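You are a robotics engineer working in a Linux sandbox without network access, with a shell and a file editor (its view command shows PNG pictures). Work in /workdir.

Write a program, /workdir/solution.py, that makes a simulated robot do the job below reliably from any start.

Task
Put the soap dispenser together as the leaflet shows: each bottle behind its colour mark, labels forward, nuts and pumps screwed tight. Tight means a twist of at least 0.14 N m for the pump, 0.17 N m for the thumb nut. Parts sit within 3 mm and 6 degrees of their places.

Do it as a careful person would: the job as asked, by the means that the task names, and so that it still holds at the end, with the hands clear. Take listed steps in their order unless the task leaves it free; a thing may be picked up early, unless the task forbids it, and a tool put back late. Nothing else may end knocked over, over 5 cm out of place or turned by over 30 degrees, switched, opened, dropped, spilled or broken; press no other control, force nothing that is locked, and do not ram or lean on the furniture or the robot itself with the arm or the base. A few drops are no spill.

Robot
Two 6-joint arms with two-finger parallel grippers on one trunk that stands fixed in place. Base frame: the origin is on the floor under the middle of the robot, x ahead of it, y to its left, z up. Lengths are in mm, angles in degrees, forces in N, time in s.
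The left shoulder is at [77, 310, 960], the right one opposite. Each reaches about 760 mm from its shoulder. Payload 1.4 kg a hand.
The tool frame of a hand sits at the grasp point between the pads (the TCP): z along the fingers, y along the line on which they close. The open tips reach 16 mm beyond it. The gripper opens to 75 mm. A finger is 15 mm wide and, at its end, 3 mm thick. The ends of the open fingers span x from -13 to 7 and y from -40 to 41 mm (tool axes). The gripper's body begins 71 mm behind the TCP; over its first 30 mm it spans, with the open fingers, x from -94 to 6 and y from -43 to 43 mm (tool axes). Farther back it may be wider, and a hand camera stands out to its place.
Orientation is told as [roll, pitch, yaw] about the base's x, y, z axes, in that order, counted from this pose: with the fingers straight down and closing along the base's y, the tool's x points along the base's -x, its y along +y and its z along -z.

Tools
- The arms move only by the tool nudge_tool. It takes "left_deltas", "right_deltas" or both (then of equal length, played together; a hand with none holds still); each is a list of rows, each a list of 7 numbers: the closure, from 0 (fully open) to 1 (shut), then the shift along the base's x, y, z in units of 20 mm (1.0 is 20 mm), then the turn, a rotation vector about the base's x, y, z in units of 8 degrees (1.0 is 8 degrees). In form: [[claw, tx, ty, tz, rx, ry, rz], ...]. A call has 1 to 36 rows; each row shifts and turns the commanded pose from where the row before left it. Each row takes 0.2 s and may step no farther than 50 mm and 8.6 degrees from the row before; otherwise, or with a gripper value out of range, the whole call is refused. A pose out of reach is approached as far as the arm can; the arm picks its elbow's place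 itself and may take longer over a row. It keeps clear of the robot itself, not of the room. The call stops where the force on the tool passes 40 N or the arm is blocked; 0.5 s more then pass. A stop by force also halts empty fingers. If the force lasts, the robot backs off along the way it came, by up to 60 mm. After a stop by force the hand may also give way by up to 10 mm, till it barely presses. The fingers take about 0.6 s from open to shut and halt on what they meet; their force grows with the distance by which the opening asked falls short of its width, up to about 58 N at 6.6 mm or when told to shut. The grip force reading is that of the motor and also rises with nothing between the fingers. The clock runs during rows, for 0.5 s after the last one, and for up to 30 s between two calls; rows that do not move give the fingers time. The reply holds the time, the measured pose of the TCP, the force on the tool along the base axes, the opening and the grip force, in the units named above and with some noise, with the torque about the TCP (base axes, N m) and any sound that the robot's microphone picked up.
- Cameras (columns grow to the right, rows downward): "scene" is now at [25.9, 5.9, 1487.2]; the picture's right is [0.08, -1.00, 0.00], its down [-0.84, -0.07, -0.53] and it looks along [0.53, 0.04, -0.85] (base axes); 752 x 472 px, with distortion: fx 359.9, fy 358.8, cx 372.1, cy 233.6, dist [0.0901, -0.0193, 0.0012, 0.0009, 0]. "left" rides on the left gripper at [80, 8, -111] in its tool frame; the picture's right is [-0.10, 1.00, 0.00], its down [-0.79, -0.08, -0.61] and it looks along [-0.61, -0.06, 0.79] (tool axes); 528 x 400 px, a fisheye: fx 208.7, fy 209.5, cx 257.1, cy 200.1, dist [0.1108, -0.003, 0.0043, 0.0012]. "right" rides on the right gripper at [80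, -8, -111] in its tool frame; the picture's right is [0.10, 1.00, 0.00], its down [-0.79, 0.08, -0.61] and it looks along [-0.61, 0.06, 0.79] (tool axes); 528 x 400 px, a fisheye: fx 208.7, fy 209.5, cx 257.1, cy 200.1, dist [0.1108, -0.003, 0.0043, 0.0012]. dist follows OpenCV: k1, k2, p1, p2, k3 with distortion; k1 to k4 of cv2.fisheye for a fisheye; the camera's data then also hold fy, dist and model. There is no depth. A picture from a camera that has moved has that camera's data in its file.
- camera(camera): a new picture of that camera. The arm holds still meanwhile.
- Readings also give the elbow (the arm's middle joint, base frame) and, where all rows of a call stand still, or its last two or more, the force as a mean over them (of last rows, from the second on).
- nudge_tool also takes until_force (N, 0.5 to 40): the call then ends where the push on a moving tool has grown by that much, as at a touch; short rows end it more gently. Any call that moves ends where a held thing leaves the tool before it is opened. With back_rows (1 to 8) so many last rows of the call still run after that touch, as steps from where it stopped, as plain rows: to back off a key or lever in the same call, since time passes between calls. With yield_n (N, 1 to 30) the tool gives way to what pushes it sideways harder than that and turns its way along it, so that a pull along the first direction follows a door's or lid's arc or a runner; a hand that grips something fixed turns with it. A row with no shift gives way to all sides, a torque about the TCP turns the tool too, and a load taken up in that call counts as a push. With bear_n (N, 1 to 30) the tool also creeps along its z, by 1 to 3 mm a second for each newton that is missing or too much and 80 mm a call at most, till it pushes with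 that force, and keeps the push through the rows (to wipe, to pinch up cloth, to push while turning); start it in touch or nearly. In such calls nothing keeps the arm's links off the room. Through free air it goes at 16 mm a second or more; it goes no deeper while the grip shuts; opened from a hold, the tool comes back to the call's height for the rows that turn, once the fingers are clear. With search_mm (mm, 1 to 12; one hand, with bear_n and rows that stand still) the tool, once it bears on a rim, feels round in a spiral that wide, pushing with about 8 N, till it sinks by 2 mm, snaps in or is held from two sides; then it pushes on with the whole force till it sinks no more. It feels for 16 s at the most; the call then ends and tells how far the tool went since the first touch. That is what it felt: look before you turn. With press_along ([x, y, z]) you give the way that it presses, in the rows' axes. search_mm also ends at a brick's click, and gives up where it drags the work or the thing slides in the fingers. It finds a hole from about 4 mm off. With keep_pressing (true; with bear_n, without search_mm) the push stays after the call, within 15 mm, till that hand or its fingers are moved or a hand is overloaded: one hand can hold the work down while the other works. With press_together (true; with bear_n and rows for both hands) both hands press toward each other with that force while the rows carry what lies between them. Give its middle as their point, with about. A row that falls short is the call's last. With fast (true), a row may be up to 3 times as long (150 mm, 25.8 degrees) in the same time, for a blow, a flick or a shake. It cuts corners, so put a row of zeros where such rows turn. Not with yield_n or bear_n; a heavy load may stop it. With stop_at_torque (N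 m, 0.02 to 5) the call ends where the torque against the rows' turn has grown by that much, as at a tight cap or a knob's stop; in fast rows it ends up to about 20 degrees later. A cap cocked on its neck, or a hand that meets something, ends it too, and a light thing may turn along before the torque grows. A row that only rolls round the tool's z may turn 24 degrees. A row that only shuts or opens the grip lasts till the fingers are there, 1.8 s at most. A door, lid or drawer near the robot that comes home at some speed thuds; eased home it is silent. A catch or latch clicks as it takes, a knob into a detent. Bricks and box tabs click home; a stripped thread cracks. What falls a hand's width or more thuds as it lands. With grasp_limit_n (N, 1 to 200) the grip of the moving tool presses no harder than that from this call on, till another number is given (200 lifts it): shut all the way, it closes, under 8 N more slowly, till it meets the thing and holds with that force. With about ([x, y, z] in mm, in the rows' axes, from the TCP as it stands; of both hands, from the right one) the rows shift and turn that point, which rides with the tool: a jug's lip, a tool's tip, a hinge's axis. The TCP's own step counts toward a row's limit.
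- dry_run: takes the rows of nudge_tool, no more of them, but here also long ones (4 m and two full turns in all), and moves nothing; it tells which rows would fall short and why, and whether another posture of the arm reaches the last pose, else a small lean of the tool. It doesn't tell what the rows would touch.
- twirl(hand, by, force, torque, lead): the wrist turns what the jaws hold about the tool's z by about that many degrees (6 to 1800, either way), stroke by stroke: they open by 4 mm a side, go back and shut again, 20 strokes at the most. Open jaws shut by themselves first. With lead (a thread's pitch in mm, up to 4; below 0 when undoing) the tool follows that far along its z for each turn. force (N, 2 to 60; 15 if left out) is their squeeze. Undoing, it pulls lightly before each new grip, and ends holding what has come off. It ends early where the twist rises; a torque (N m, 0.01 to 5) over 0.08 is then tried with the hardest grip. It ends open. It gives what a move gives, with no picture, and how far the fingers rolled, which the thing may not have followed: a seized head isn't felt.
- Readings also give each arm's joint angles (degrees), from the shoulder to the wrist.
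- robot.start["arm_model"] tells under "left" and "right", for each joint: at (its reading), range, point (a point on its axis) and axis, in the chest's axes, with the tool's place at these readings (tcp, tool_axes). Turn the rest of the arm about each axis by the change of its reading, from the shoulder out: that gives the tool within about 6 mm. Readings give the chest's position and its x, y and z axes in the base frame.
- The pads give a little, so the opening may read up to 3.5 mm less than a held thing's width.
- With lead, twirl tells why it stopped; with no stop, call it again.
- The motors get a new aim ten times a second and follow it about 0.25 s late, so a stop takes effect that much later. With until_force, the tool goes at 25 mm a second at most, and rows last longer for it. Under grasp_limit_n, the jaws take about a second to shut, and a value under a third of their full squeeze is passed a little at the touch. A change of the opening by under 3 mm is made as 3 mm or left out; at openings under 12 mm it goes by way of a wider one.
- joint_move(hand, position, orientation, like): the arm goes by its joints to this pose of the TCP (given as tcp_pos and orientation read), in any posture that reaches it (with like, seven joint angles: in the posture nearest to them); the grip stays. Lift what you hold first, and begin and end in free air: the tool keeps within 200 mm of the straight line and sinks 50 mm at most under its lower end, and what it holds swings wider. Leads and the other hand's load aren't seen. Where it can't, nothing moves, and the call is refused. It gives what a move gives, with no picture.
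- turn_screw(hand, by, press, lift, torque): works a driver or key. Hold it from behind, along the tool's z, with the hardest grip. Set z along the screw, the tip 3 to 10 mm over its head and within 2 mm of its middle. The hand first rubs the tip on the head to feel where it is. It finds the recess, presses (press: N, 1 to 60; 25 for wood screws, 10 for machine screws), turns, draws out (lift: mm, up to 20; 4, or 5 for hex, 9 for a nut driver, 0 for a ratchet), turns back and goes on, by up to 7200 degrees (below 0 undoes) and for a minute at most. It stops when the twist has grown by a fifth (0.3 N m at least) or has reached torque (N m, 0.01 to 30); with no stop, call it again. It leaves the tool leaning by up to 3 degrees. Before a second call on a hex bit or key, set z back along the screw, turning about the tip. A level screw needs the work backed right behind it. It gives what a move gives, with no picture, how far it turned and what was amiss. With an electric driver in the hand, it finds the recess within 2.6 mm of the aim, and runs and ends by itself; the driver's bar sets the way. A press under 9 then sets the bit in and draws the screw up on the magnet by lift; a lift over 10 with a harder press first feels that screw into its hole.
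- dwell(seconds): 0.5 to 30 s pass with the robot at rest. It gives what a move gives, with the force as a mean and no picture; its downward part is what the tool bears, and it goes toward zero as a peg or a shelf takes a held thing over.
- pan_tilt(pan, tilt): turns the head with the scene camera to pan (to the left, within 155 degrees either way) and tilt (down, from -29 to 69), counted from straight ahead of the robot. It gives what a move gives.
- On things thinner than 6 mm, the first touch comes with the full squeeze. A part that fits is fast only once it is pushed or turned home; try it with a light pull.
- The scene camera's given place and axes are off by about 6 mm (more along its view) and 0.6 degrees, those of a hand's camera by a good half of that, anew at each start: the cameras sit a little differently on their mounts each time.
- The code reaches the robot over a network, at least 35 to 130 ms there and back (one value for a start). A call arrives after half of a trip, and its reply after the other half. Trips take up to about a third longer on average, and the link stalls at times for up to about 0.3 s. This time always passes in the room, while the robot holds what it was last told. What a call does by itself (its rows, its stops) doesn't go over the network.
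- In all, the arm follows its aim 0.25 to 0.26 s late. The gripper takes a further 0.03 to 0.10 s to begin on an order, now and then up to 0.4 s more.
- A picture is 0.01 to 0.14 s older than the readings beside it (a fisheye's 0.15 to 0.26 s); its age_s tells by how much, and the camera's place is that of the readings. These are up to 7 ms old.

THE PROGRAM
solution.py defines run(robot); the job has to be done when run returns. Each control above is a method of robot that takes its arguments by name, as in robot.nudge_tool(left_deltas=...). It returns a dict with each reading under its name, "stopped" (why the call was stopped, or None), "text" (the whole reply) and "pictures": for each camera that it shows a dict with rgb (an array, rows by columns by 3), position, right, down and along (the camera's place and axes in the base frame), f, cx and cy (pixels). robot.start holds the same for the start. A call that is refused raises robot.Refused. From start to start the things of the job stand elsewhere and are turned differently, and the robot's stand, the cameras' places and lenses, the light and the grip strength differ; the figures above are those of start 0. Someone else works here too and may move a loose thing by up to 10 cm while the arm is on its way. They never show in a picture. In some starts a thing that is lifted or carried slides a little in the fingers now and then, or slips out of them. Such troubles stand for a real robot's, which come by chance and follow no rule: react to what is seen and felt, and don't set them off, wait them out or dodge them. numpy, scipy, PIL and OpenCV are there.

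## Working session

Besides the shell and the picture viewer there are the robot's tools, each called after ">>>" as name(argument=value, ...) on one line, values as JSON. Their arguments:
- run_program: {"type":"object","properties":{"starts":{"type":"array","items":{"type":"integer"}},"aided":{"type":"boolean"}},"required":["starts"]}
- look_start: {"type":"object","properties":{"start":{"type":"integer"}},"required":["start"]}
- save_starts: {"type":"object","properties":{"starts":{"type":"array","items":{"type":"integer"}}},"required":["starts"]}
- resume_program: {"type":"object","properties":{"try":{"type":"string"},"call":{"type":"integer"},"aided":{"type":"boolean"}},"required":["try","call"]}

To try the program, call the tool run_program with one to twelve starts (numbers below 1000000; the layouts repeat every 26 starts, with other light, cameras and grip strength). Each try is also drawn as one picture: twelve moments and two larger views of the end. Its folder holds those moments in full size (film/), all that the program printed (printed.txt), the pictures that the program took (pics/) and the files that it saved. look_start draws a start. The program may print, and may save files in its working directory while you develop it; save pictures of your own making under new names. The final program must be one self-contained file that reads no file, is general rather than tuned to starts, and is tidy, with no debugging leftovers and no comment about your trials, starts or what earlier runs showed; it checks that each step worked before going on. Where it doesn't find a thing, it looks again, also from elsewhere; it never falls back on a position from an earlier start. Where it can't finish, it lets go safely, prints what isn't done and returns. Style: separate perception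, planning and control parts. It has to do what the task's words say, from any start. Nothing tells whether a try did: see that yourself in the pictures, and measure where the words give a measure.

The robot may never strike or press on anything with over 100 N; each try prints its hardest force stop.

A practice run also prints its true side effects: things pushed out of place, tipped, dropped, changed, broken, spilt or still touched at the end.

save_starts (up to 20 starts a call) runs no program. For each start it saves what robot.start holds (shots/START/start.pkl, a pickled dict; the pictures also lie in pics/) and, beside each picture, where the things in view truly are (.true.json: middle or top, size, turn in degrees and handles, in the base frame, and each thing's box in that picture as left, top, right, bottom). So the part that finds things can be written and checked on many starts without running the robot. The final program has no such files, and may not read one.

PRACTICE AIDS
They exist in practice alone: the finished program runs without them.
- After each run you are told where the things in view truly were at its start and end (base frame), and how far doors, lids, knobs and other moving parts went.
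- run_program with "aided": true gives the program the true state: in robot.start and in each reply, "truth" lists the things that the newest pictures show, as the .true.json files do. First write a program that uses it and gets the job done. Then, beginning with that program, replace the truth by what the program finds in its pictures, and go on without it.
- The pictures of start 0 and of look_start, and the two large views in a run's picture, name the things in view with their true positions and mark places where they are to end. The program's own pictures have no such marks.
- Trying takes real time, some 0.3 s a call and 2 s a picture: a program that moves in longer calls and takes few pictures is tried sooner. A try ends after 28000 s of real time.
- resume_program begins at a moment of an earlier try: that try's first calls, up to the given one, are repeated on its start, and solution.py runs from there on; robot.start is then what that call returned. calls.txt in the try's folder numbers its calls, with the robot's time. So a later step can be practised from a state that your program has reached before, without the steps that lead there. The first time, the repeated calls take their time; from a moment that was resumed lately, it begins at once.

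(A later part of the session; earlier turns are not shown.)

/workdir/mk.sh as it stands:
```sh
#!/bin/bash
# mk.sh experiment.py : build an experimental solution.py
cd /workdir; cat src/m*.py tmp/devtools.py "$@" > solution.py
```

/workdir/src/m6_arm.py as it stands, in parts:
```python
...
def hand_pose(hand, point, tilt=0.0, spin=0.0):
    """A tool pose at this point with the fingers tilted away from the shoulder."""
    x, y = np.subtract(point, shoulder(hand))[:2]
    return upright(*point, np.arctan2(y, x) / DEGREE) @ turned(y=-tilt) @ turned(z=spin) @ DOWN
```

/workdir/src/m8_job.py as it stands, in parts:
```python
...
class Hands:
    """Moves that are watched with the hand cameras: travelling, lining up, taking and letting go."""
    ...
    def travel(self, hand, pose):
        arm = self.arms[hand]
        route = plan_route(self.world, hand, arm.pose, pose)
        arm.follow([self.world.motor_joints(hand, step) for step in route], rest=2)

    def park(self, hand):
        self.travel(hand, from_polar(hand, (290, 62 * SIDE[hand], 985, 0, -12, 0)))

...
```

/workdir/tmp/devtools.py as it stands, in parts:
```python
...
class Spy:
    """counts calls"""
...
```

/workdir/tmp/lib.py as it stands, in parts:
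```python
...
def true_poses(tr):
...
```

View /workdir/tmp/a.png

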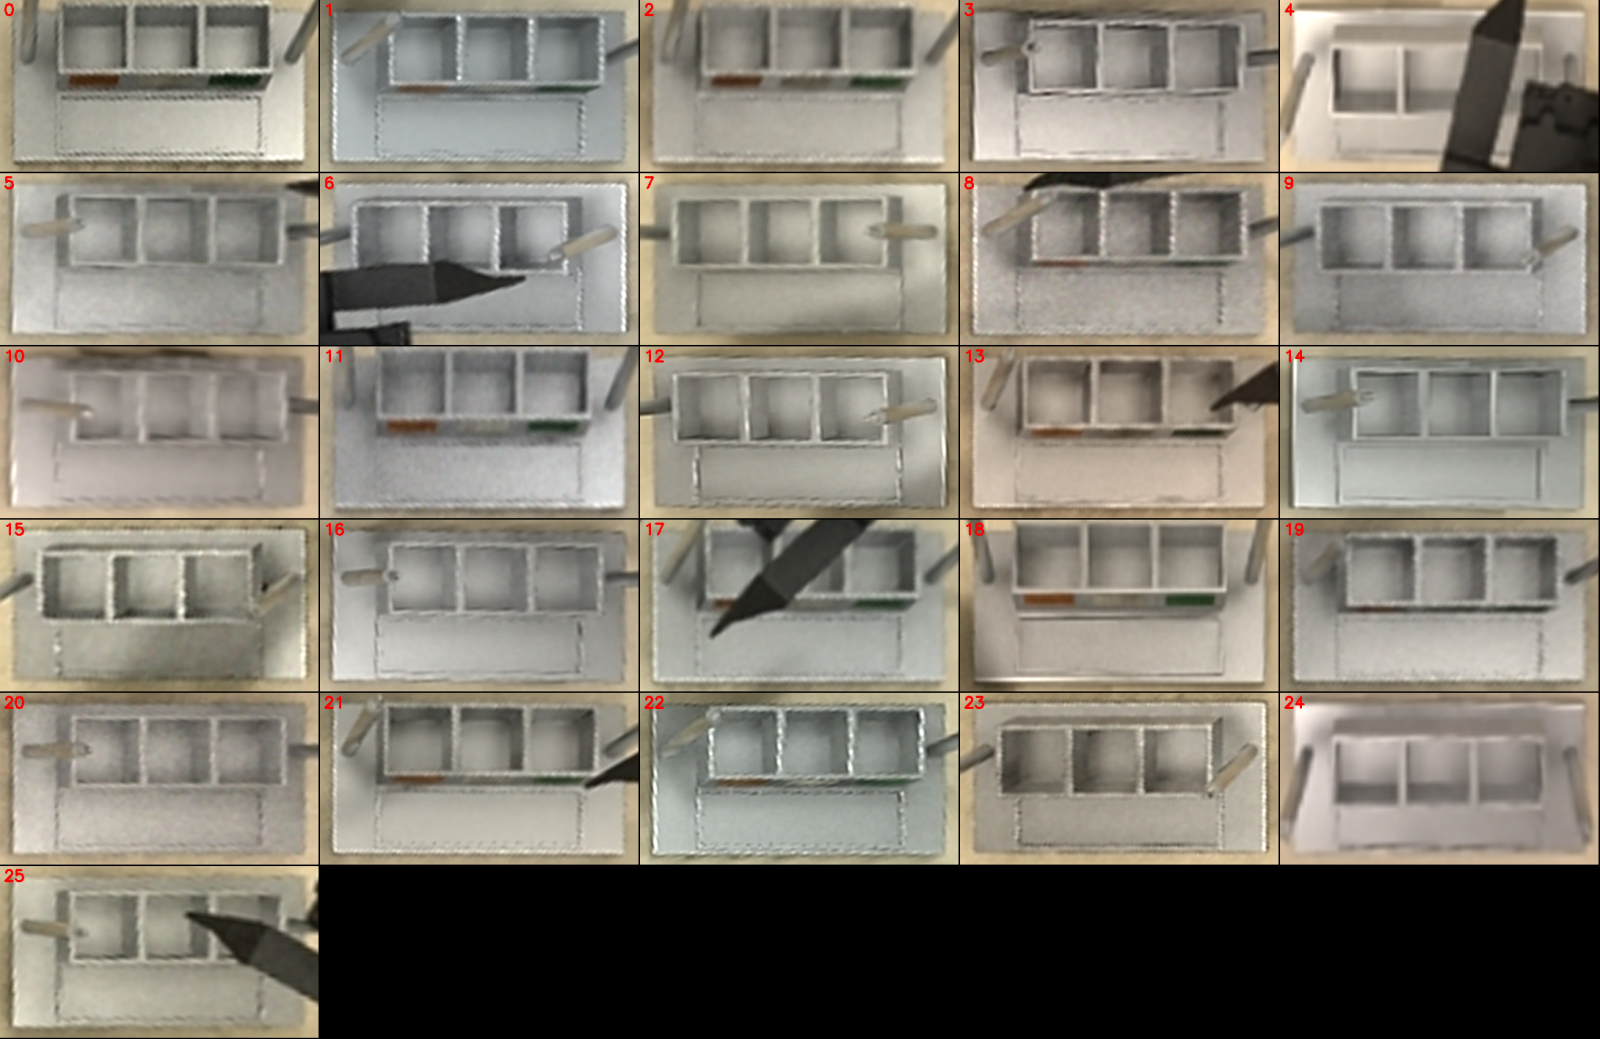

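```bash
cd /workdir; cat tmp/e8.py; ls runs; for d in runs/009* runs/010* runs/011*; do echo $d; head -c 2500 $d/printed.txt; done; cat tmp/t2a.txt tmp/t2b.txt
```

```text
def run(robot):
    W=World(robot.start);rng=np.random.default_rng(0)
    for h,p,tilt,spin in (('left',(330,120,900),0,20),('left',(450,130,900),0,-70),('right',(400,90,930),25,0)):
        A=Arm(robot,W,h) if h=='right' or spin==20 else A
        T=hand_pose(h,p,tilt,spin)
        A.follow(A.joint_line(A.aim,W.motor_joints(h,moved(z=30)@T)))
        for rise,swing,rows in ((12,1,4),(12,1,2),(20,1.7,3),(20,1.7,8)):
            E=[];Q=[]
            for k in range(7):
                G=moved(*rng.normal(0,2,3))@T;A.settle(G,rise,swing,rows);E.append(A.pose[:3,3]-G[:3,3]);Q.append(A.joints-A.aim)
            E=np.array(E);print(h,p,rise,swing,rows,'first',E[0].round(1),'rms',np.sqrt((E[2:]**2).mean(0)).round(2),np.sqrt((np.array(Q)[2:]**2).mean(0)).round(2),'trail',A.trail[(A.way>0).astype(int),range(6)].round(2))
        E=[]
        for k in range(4):
            A.settle(T);e0=A.pose[:3,3]-T[:3,3];A.follow(A.straight_line(T,moved(z=-15)@T,4),rest=2);E.append(A.pose[:3,3]-T[:3,3]+[0,0,15]-e0)
        print('descent',np.array(E).round(1).tolist())
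        if spin!=20: A.follow(A.joint_line(A.aim,np.array([40*SIDE[h],5,100,75,0,0])))
003_start7
004_start0
005_start0
006_start13
006_start18
006_start3
007_start0
007_start1
008_start13
009_start13
009_start16
009_start19
009_start22
009_start3
009_start5
010_start13
011_start13
011_start3
012_start3
013_start3
014_start3
015_start3
016_start3
017_start3
018_start3
019_start3
020_start3
021_start3
runs/009_start13
runs/009_start16
runs/009_start19
runs/009_start22
runs/009_start3
runs/009_start5
runs/010_start13
 left t 2.0 cmd [340.7 130.6 980. ] [  0.   0. -28.] read [338.0, 131.2, 979.7] [-0.4, -0.2, -27.2] F [-3.7, 3.1, -1.4] T [-0.05, 0.03, 0.05] w 38.1 0.1 q [30.6, 21.4, 0.0, 79.0, 79.3, 89.6, 3.4] stop None
 left t 5.6 cmd [340.7 130.6 800. ] [  0.   0. -28.] read [343.2, 128.8, 807.0] [-0.4, -0.8, -27.4] F [0.2, -0.9, 1.8] T [0.0, 0.04, 0.01] w 38.1 0.2 q [30.5, 31.8, 0.0, 104.6, 42.7, 89.6, 3.1] stop None
 left t 8.3 cmd [340.7 130.6 765. ] [  0.   0. -28.] read [343.1, 127.3, 778.0] [-0.4, -0.7, -27.6] F [-0.6, -1.0, 8.0] T [0.03, -0.17, 0.01] w 38.1 0.1 q [30.8, 35.7, 0.0, 106.2, 37.4, 89.6, 3.2] stop None
 left t 10.5 cmd [340.7 130.6 765. ] [  0.   0. -28.] read [342.4, 129.8, 776.9] [-0.3, -0.3, -28.4] F [-2.9, 3.6, 9.3] T [-1.1, -0.89, -0.14] w 4.6 59.9 q [30.6, 35.8, 0.0, 106.3, 37.5, 89.7, 2.2] stop None
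 left t 12.7 cmd [340.7 130.6 785. ] [  0.   0. -28.] read [341.7, 130.3, 778.1] [-0.3, -0.1, -28.4] F [-0.2, 2.2, -3.1] T [-0.92, -0.6, -0.09] w 4.6 60.2 q [30.6, 35.7, 0.0, 106.3, 37.9, 89.7, 2.2] stop None
 left t 14.7 cmd [340.7 130.6 805. ] [  0.   0. -28.] read [340.7, 130.0, 779.7] [-0.7, 0.0, -28.1] F [0.9, 0.3, -10.9] T [-0.64, -0.36, 0.02] w 4.3 59.9 q [30.5, 35.4, 0.0, 106.3, 38.3, 89.3, 2.5] stop None
 left t 16.7 cmd [340.7 130.6 825. ] [  0.   0. -28.] read [333.7, 133.4, 784.8] [-0.7, 2.1, -27.8] F [-0.2, 0.3, -18.0] T [-0.21, 0.01, -0.01] w 4.3 60.0 q [30.5, 35.1, 0.0, 105.9, 41.0, 89.2, 2.7] stop None
 left t 18.7 cmd [340.7 130.6 845. ] [  0.   0. -28.] read [332.8, 134.0, 803.1] [-0.7, 2.7, -27.8] F [1.1, 0.1, -19.0] T [-0.21, -0.02, -0.01] w 4.3 60.4 q [30.5, 33.2, 0.0, 104.2, 45.3, 89.2, 2.7] stop None
 left t 23.4 cmd [430.7 130.6 845. ] [ 0.  0. 17.] read [424.5, 133.5, 812.6] [1.3, 0.9, 16.3] F [-7.0, 1.7, -15.8] T [-0.21, -0.09, -0.06] w 4.3 59.9 q [20.9, 45.1, 0.0, 80.5, 55.9, 90.5, 37.3] stop None
 left t 27.6 cmd [430.7 130.6 770. ] [ 0.  0. 17.] read [427.9, 132.3, 778.5] [0.0, 0.9, 16.8] F [-2.4, 2.3, 2.0] T [-0.63, -0.56, 0.05] w 4.3 59.9 q [20.5, 48.5, 0.0, 82.8, 49.4, 89.5, 37.3] stop None
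 left t 30.0 cmd [430.7 130.6 770. ] [ 0.  0. 17.] read [427.8, 132.8, 778.8] [0.0, 1.0, 16.9] F [0.0, 0.2, -0.9] T [-0.03, -0.01, -0.01] w 30.2 0.1 q [20.4, 48.5, 0.0, 82.8, 49.5, 89.4, 37.3] stop None
 left t 32.2 cmd [430.7 130.6 970. ] [ 0.  0. 17.] read [430.1, 130.6, 962.5] [0.0, 0.8, 16.6] F [-2.0, 0.0, -1.7] T [-0.02, -0.07, -0.09] w 30.2 0.1 q [20.7, 41.6, 0.0, 52.0, 87.1, 89.5, 37.3] stop None
runs/011_start13
left (330, 120, 900) 12 1 4 first [ 1.1 -0.7  0.2] rms [1.06 0.9  0.85] [0.22 0.22 0.34 0.39 0.07 0.28] trail [ 0.26  1.02  0.6  -0.4  -0.54  0.66]
left (330, 120, 900) 12 1 2 first [1.4 0.5 1. ] rms [0.91 0.8  0.58] [0.21 0.24 0.26 0.18 0.14 0.16] trail [ 0.21  1.34  0.01 -0.22 -0.6   0.71]
left (330, 120, 900) 20 1.7 3 first [ 1.8 -1.   0.9] rms [0.95 0.73 1.19] [0.16 0.25 0.46 0.35 0.11 0.15] trail [ 0.36  1.16  0.49 -0.46 -0.53  0.62]
left (330, 120, 900) 20 1.7 8 first [1.  2.2 0.6] rms [0.54 0.47 0.86] [0.14 0.28 0.32 0.25 0.18 0.1 ] trail [ 0.15  0.92  0.43 -0.23 -0.53  1.06]
descent [[0.5, -0.8, 2.8], [-0.7, -0.1, 1.7], [-0.6, 1.0, -0.1], [1.6, -0.5, 0.7]]
left (450, 130, 900) 12 1 4 first [-1.4  0.8 -2.4] rms [1.4  0.93 0.97] [0.16 0.26 0.54 0.29 0.17 0.16] trail [ 0.29  1.25  0.34 -0.35 -0.57  0.89]
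left (450, 130, 900) 12 1 2 first [ 0.8  1.3 -0. ] rms [1.43 1.15 1.2 ] [0.09 0.52 0.85 0.53 0.07 0.17] trail [ 0.38  1.06  0.91 -0.52 -0.6   0.79]
left (450, 130, 900) 20 1.7 3 first [-2.   0.9 -0.5] rms [2.18 0.92 1.05] [0.15 0.54 0.97 0.49 0.16 0.23] trail [ 0.36  1.37  0.15 -0.1  -0.47  0.93]
left (450, 130, 900) 20 1.7 8 first [-0.4  2.5 -2.3] rms [1.06 0.72 1.12] [0.11 0.34 0.73 0.51 0.21 0.09] trail [ 0.32  1.46 -0.02  0.1  -0.62  0.84]
descent [[1.9, -2.0, 0.8], [2.2, -1.9, 3.4], [1.0, -1.3, -0.3], [-0.9, -1.5, 0.7]]
right (400, 90, 930) 12 1 4 first [2.4 1.2 1.8] rms [0.59 1.14 3.68] [0.15 0.52 0.78 0.48 0.21 0.18] trail [ 0.37 -0.98  0.82 -0.89 -0.48  0.4 ]
right (400, 90, 930) 12 1 2 first [ 0.2 -0.6 -6.2] rms [0.91 0.86 3.42] [0.12 0.43 0.4  0.19 0.08 0.14] trail [ 0.42 -1.51  1.01 -1.08 -0.54  0.54]
right (400, 90, 930) 20 1.7 3 first [0.2 0.3 1.7] rms [0.91 1.07 0.78] [0.13 0.23 0.37 0.33 0.13 0.09] trail [ 0.43 -1.43  0.6  -0.82 -0.72  0.56]
right (400, 90, 930) 20 1.7 8 first [1.5 0.8 9.1] rms [0.66 0.91 1.94] [0.13 0.25 0.54 0.35 0.21 0.15] trail [ 0.57 -2.11  1.95 -1.57 -0.66  0.4 ]
descent [[1.4, -0.8, 1.9], [0.2, -2.0, 0.3], [2.4, -0.1, 2.2], [0.7, -0.8, -6.4]]
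runs/011_start3
left (330, 120, 900) 12 1 4 first [2.2 1.  0.8] rms [0.6  1.05 0.77] [0.22 0.09 0.28 0.22 0.18 0.22] trail [ 0.15  0.93  0.62 -0.6  -0.56  0.87]
left (330, 120, 900) 12 1 2 first [-0.5 -1.6  0.2] rms [1.42 1.44 1.43] [0.28 0.26 0.31 0.28 0.09 0.28] trail [ 0.17  0.72  0.95 -0.71 -0.71  0.85]
left (330, 120, 900) 20 1.7 3 first [-0.8 -2.1  2. ] rms [1.54 1.4  0.71] [0.26 0.23 0.42 0.19 0.05 0.25] trail [ 0.18  0.82  0.8  -0.56 -0.71  0.96]
left (330, 120, 900) 20 1.7 8 first [-1.1 -1.2  0.7] rms [0.41 1.16 0.9 ] [0.25 0.26 0.31 0.21 0.21 0.18] trail [ 0.22  1.11  0.77 -0.84 -0.78  0.8 ]
descent [[-1.2, 0.2, -0.7], [-0.9, 0.4, 1.7], [0.5, -0.8, 2.2], [-2.1, 2.0, 0.5]]
left (450, 130, 900) 12 1 4 first [-0.9 -1.2 -1.7] rms [0.83 0.73 1.46] [0.06 0.23 0.61 0.4  0.11 0.09] trail [ 0.18  1.43  0.13 -0.24 -0.44  1.06]
left (450, 130, 900) 12 1 2 first [1.8 0.7 0.5] rms [1.63 0.56 0.16] [0.12 0.41 0.71 0.48 0.12 0.17] trail [ 0.19  1.69 -0.33  0.05 -0.7   1.04]
left (450, 130, 900) 20 1.7 3 first [ 0.8 -1.  -0. ] rms [1.54 0.48 1.42] [0.12 0.38 0.62 0.41 0.15 0.11] trail [ 0.12  1.1   0.73 -0.61 -0.56  1.04]
left (450, 130, 900) 20 1.7 8 first [-0.2 -0.   0.1] rms [0.44 0.88 0.91] [0.17 0.31 0.39 0.31 0.16 0.22] trail [ 0.3   1.28  0.42 -0.44 -0.6   0.97]
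descent [[-1.2, -0.5, -1.7], [0.6, -1.6, 0.7], [-0.6, 0.3, -0.9], [2.1, -2.1, 1.8]]
right (400, 90, 930) 12 1 4 first [ 1.1 -0.7 -3. ] rms [0.84 0.77 2.68] [0.07 0.33 0.89 0.6  0.21 0.13] trail [ 0.34 -1.39  0.9  -1.08 -0.81  0.62]
right (400, 90, 930) 12 1 2 first [-0.4  1.6 -3.4] rms [0.73 1.12 1.25] [0.14 0.19 0.39 0.3  0.11 0.12] trail [ 0.27 -1.55  0.79 -0.92 -0.88  0.49]
right (400, 90, 930) 20 1.7 3 first [-0.2  0.2 -0.9] rms [0.96 1.02 0.76] [0.16 0.3  0.6  0.39 0.22 0.18] trail [ 0.24 -1.72  0.74 -1.02 -0.75  0.66]
right (400, 90, 930) 20 1.7 8 first [0.9 0.9 0.5] rms [0.63 0.92 0.91] [0.07 0.38 0.79 0.53 0.08 0.17] trail [ 0.38 -1.71  1.22 -1.37 -0.86  0.66]
descent [[0.7, -1.1, -2.1], [2.7, -0.2, 0.4], [3.2, -1.1, 0.5], [1.4, -2.3, -4.9]]
pump board 6.7
bottle board 2.8
holder 8.7
orange bottle 0.3
green bottle 0.3
white bottle 0.8
pan 1.0
plate 2.2
nut 1 0.1
nut 2 0.1
pump 1 1.4
pump 2 1.4
pump 3 1.5
0 27s pud 8/0 q0.75; bod 11/0 q0.74; hor 8/0 q0.76; ore 8/2 q0.68; gre 9/0 q0.73; whe 9/-1 q0.71; pan 10/0 q0.81; ple 8/0 q0.87; nu1 8/0 q0.75; nu2 9/0 q0.75; pu1 8/3 q0.73; pu2 8/2 q0.70; pu3 8/6 q0.68
2 25s pud 576/-2 q0.54 BAD; bod 579/1 q0.54 BAD; hor 12/0 q0.67; ore 15/0 q0.70; gre 12/2 q0.72; whe 13/-1 q0.62; pan 10/0 q0.85; ple 9/0 q0.80; nu1 11/0 q0.78; nu2 9/0 q0.77; pu1 12/6 q0.54; pump 2 MISSING; pump 3 MISSING
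4 18s pud 1/0 q0.73; bod 428/0 q0.51 BAD; hor 0/0 q0.51; ore 11/-2 q0.59; gre 11/0 q0.64; whe 562/0 q0.52 BAD; pan 13/0 q0.67; ple 2/0 q0.87; nu1 3/0 q0.74; nu2 2/0 q0.73; pu1 2/7 q0.70; pu2 2/4 q0.69; pu3 1/-32 q0.70 BAD
6 42s pud 2/0 q0.75; bod 6/0 q0.67; hor 4/0 q0.67; orange bottle MISSING; gre 6/-4 q0.64; whe 6/-1 q0.70; pan 7/0 q0.81; ple 4/0 q0.87; nu1 2/0 q0.77; nu2 3/0 q0.77; pu1 4/11 q0.72; pu2 4/5 q0.72; pump 3 MISSING
8 30s pud 10/0 q0.75; bod 3/0 q0.62; hor 3/0 q0.70; orange bottle MISSING; green bottle MISSING; whe 1/0 q0.66; pan 1/0 q0.78; ple 4/0 q0.86; nu1 6/0 q0.77; nu2 6/0 q0.77; pu1 6/7 q0.70; pu2 4/21 q0.70 BAD; pu3 5/14 q0.70 BAD
1 41s pud 12/0 q0.75; bod 9/0 q0.68; hor 8/1 q0.72; ore 10/0 q0.76; gre 8/-1 q0.67; whe 10/-1 q0.73; pan 7/0 q0.83; ple 7/0 q0.87; nu1 9/0 q0.78; nu2 7/0 q0.75; pu1 10/5 q0.71; pu2 9/16 q0.72 BAD; pu3 9/11 q0.70
3 17s pud 3/0 q0.77; bod 8/0 q0.71; hor 4/0 q0.75; ore 6/2 q0.77; gre 6/-2 q0.73; whe 7/0 q0.69; pan 8/0 q0.86; ple 3/0 q0.87; nu1 3/0 q0.80; nut 2 MISSING; pu1 2/16 q0.72 BAD; pu2 3/-40 q0.71 BAD; pump 3 MISSING
5 20s pud 4/0 q0.74; bod 867/87 q0.48 BAD; hor 2/0 q0.66; ore 9/-6 q0.69; gre 9/0 q0.64; whe 9/0 q0.69; pan 9/0 q0.84; ple 1/0 q0.86; nu1 2/0 q0.79; nu2 3/0 q0.75; pu1 3/6 q0.70; pu2 3/1 q0.71; pu3 2/18 q0.68 BAD
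7 29s pud 3/-1 q0.73; bod 14/-1 q0.63; hor 9/0 q0.71; ore 13/0 q0.74; gre 13/-4 q0.72; whe 15/2 q0.72; pan 15/-1 q0.54; ple 5/-1 q0.86; nu1 3/0 q0.76; nu2 4/0 q0.74; pu1 7/0 q0.70; pu2 7/66 q0.66 BAD; pu3 6/54 q0.66 BAD
```

```bash
cd /workdir; df -h /workdir | tail -1; du -sh runs; ls runs/021_start3 runs/021_start3/pics | head -30; cat > tmp/e17.py <<'E'
def run(robot):
    robot=Spy(robot);J=Hands(robot);W=J.world;out=[]
    P=true_poses(robot.truth)
    J.park('right');J.park('left');robot.pan_tilt(pan=12,tilt=58)
    def snap(c):
        r=robot.camera(camera=c);out.append((c,r['pictures'][c],dict(W.joints),dict(W.play),dict(W.openings)));P.update({k:v for k,v in true_poses(r['truth']).items() if k not in P})
    snap('scene');tr=robot.truth
    H,B,Q=(P[k][:3,3] for k in('holder','bottle board','pump board'))
    for spin in (-50,50):
        J.travel('left',hand_pose('left',((H[0]+B[0])/2,(H[1]+B[1])/2,950),10,spin));snap('left')
    J.park('left')
    for spin in (-50,50):
        J.travel('right',hand_pose('right',(Q[0]+30,Q[1],950),10,spin));snap('right')
    pickle.dump(({k:v for k,v in robot.start.items() if k!='arm_model'},out,tr),open('views.pkl','wb'))
E
./mk.sh tmp/e17.py; cat tmp/t2a.txt tmp/t2b.txt | tail -22 | sed 's/ q0\.[0-9]*//g' | cut -c1-200
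```

```text
/dev/vda        252G  2.0G   80G   3% /
421M	runs
runs/021_start3:
calls.txt
ck_pan.pkl
ck_pan_hover.pkl
film
film.png
o_211.jpg
o_213.jpg
o_216.jpg
o_218.jpg
o_221.jpg
o_225.jpg
o_229.jpg
o_231.jpg
o_233.jpg
o_235.jpg
o_238.jpg
pics
printed.txt
solution.py

runs/021_start3/pics:
256_left.json
256_left.png
258_left.json
258_left.png
261_left.json
261_left.png
263_left.json
263_left.png
holder 8.7
orange bottle 0.3
green bottle 0.3
white bottle 0.8
pan 1.0
plate 2.2
nut 1 0.1
nut 2 0.1
pump 1 1.4
pump 2 1.4
pump 3 1.5
0 27s pud 8/0; bod 11/0; hor 8/0; ore 8/2; gre 9/0; whe 9/-1; pan 10/0; ple 8/0; nu1 8/0; nu2 9/0; pu1 8/3; pu2 8/2; pu3 8/6
2 25s pud 576/-2 BAD; bod 579/1 BAD; hor 12/0; ore 15/0; gre 12/2; whe 13/-1; pan 10/0; ple 9/0; nu1 11/0; nu2 9/0; pu1 12/6; pump 2 MISSING; pump 3 MISSING
4 18s pud 1/0; bod 428/0 BAD; hor 0/0; ore 11/-2; gre 11/0; whe 562/0 BAD; pan 13/0; ple 2/0; nu1 3/0; nu2 2/0; pu1 2/7; pu2 2/4; pu3 1/-32 BAD
6 42s pud 2/0; bod 6/0; hor 4/0; orange bottle MISSING; gre 6/-4; whe 6/-1; pan 7/0; ple 4/0; nu1 2/0; nu2 3/0; pu1 4/11; pu2 4/5; pump 3 MISSING
8 30s pud 10/0; bod 3/0; hor 3/0; orange bottle MISSING; green bottle MISSING; whe 1/0; pan 1/0; ple 4/0; nu1 6/0; nu2 6/0; pu1 6/7; pu2 4/21 BAD; pu3 5/14 BAD
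10 16s pud 7/0; bod 11/0; hor 9/0; ore 12/1; gre 10/-2; whe 10/0; pan 11/0; ple 7/0; nu1 7/0; nu2 8/0; pu1 9/1; pu2 8/10; pu3 8/-53 BAD
1 41s pud 12/0; bod 9/0; hor 8/1; ore 10/0; gre 8/-1; whe 10/-1; pan 7/0; ple 7/0; nu1 9/0; nu2 7/0; pu1 10/5; pu2 9/16 BAD; pu3 9/11
3 17s pud 3/0; bod 8/0; hor 4/0; ore 6/2; gre 6/-2; whe 7/0; pan 8/0; ple 3/0; nu1 3/0; nut 2 MISSING; pu1 2/16 BAD; pu2 3/-40 BAD; pump 3 MISSING
5 20s pud 4/0; bod 867/87 BAD; hor 2/0; ore 9/-6; gre 9/0; whe 9/0; pan 9/0; ple 1/0; nu1 2/0; nu2 3/0; pu1 3/6; pu2 3/1; pu3 2/18 BAD
7 29s pud 3/-1; bod 14/-1; hor 9/0; ore 13/0; gre 13/-4; whe 15/2; pan 15/-1; ple 5/-1; nu1 3/0; nu2 4/0; pu1 7/0; pu2 7/66 BAD; pu3 6/54 BAD
9 33s pud 6/0; bod 11/0; hor 7/0; ore 8/-4; gre 8/-3; whe 486/-37 BAD; pan 10/0; ple 6/0; nu1 6/0; nu2 6/0; pu1 6/24 BAD; pu2 5/19 BAD; pu3 5/34 BAD
```

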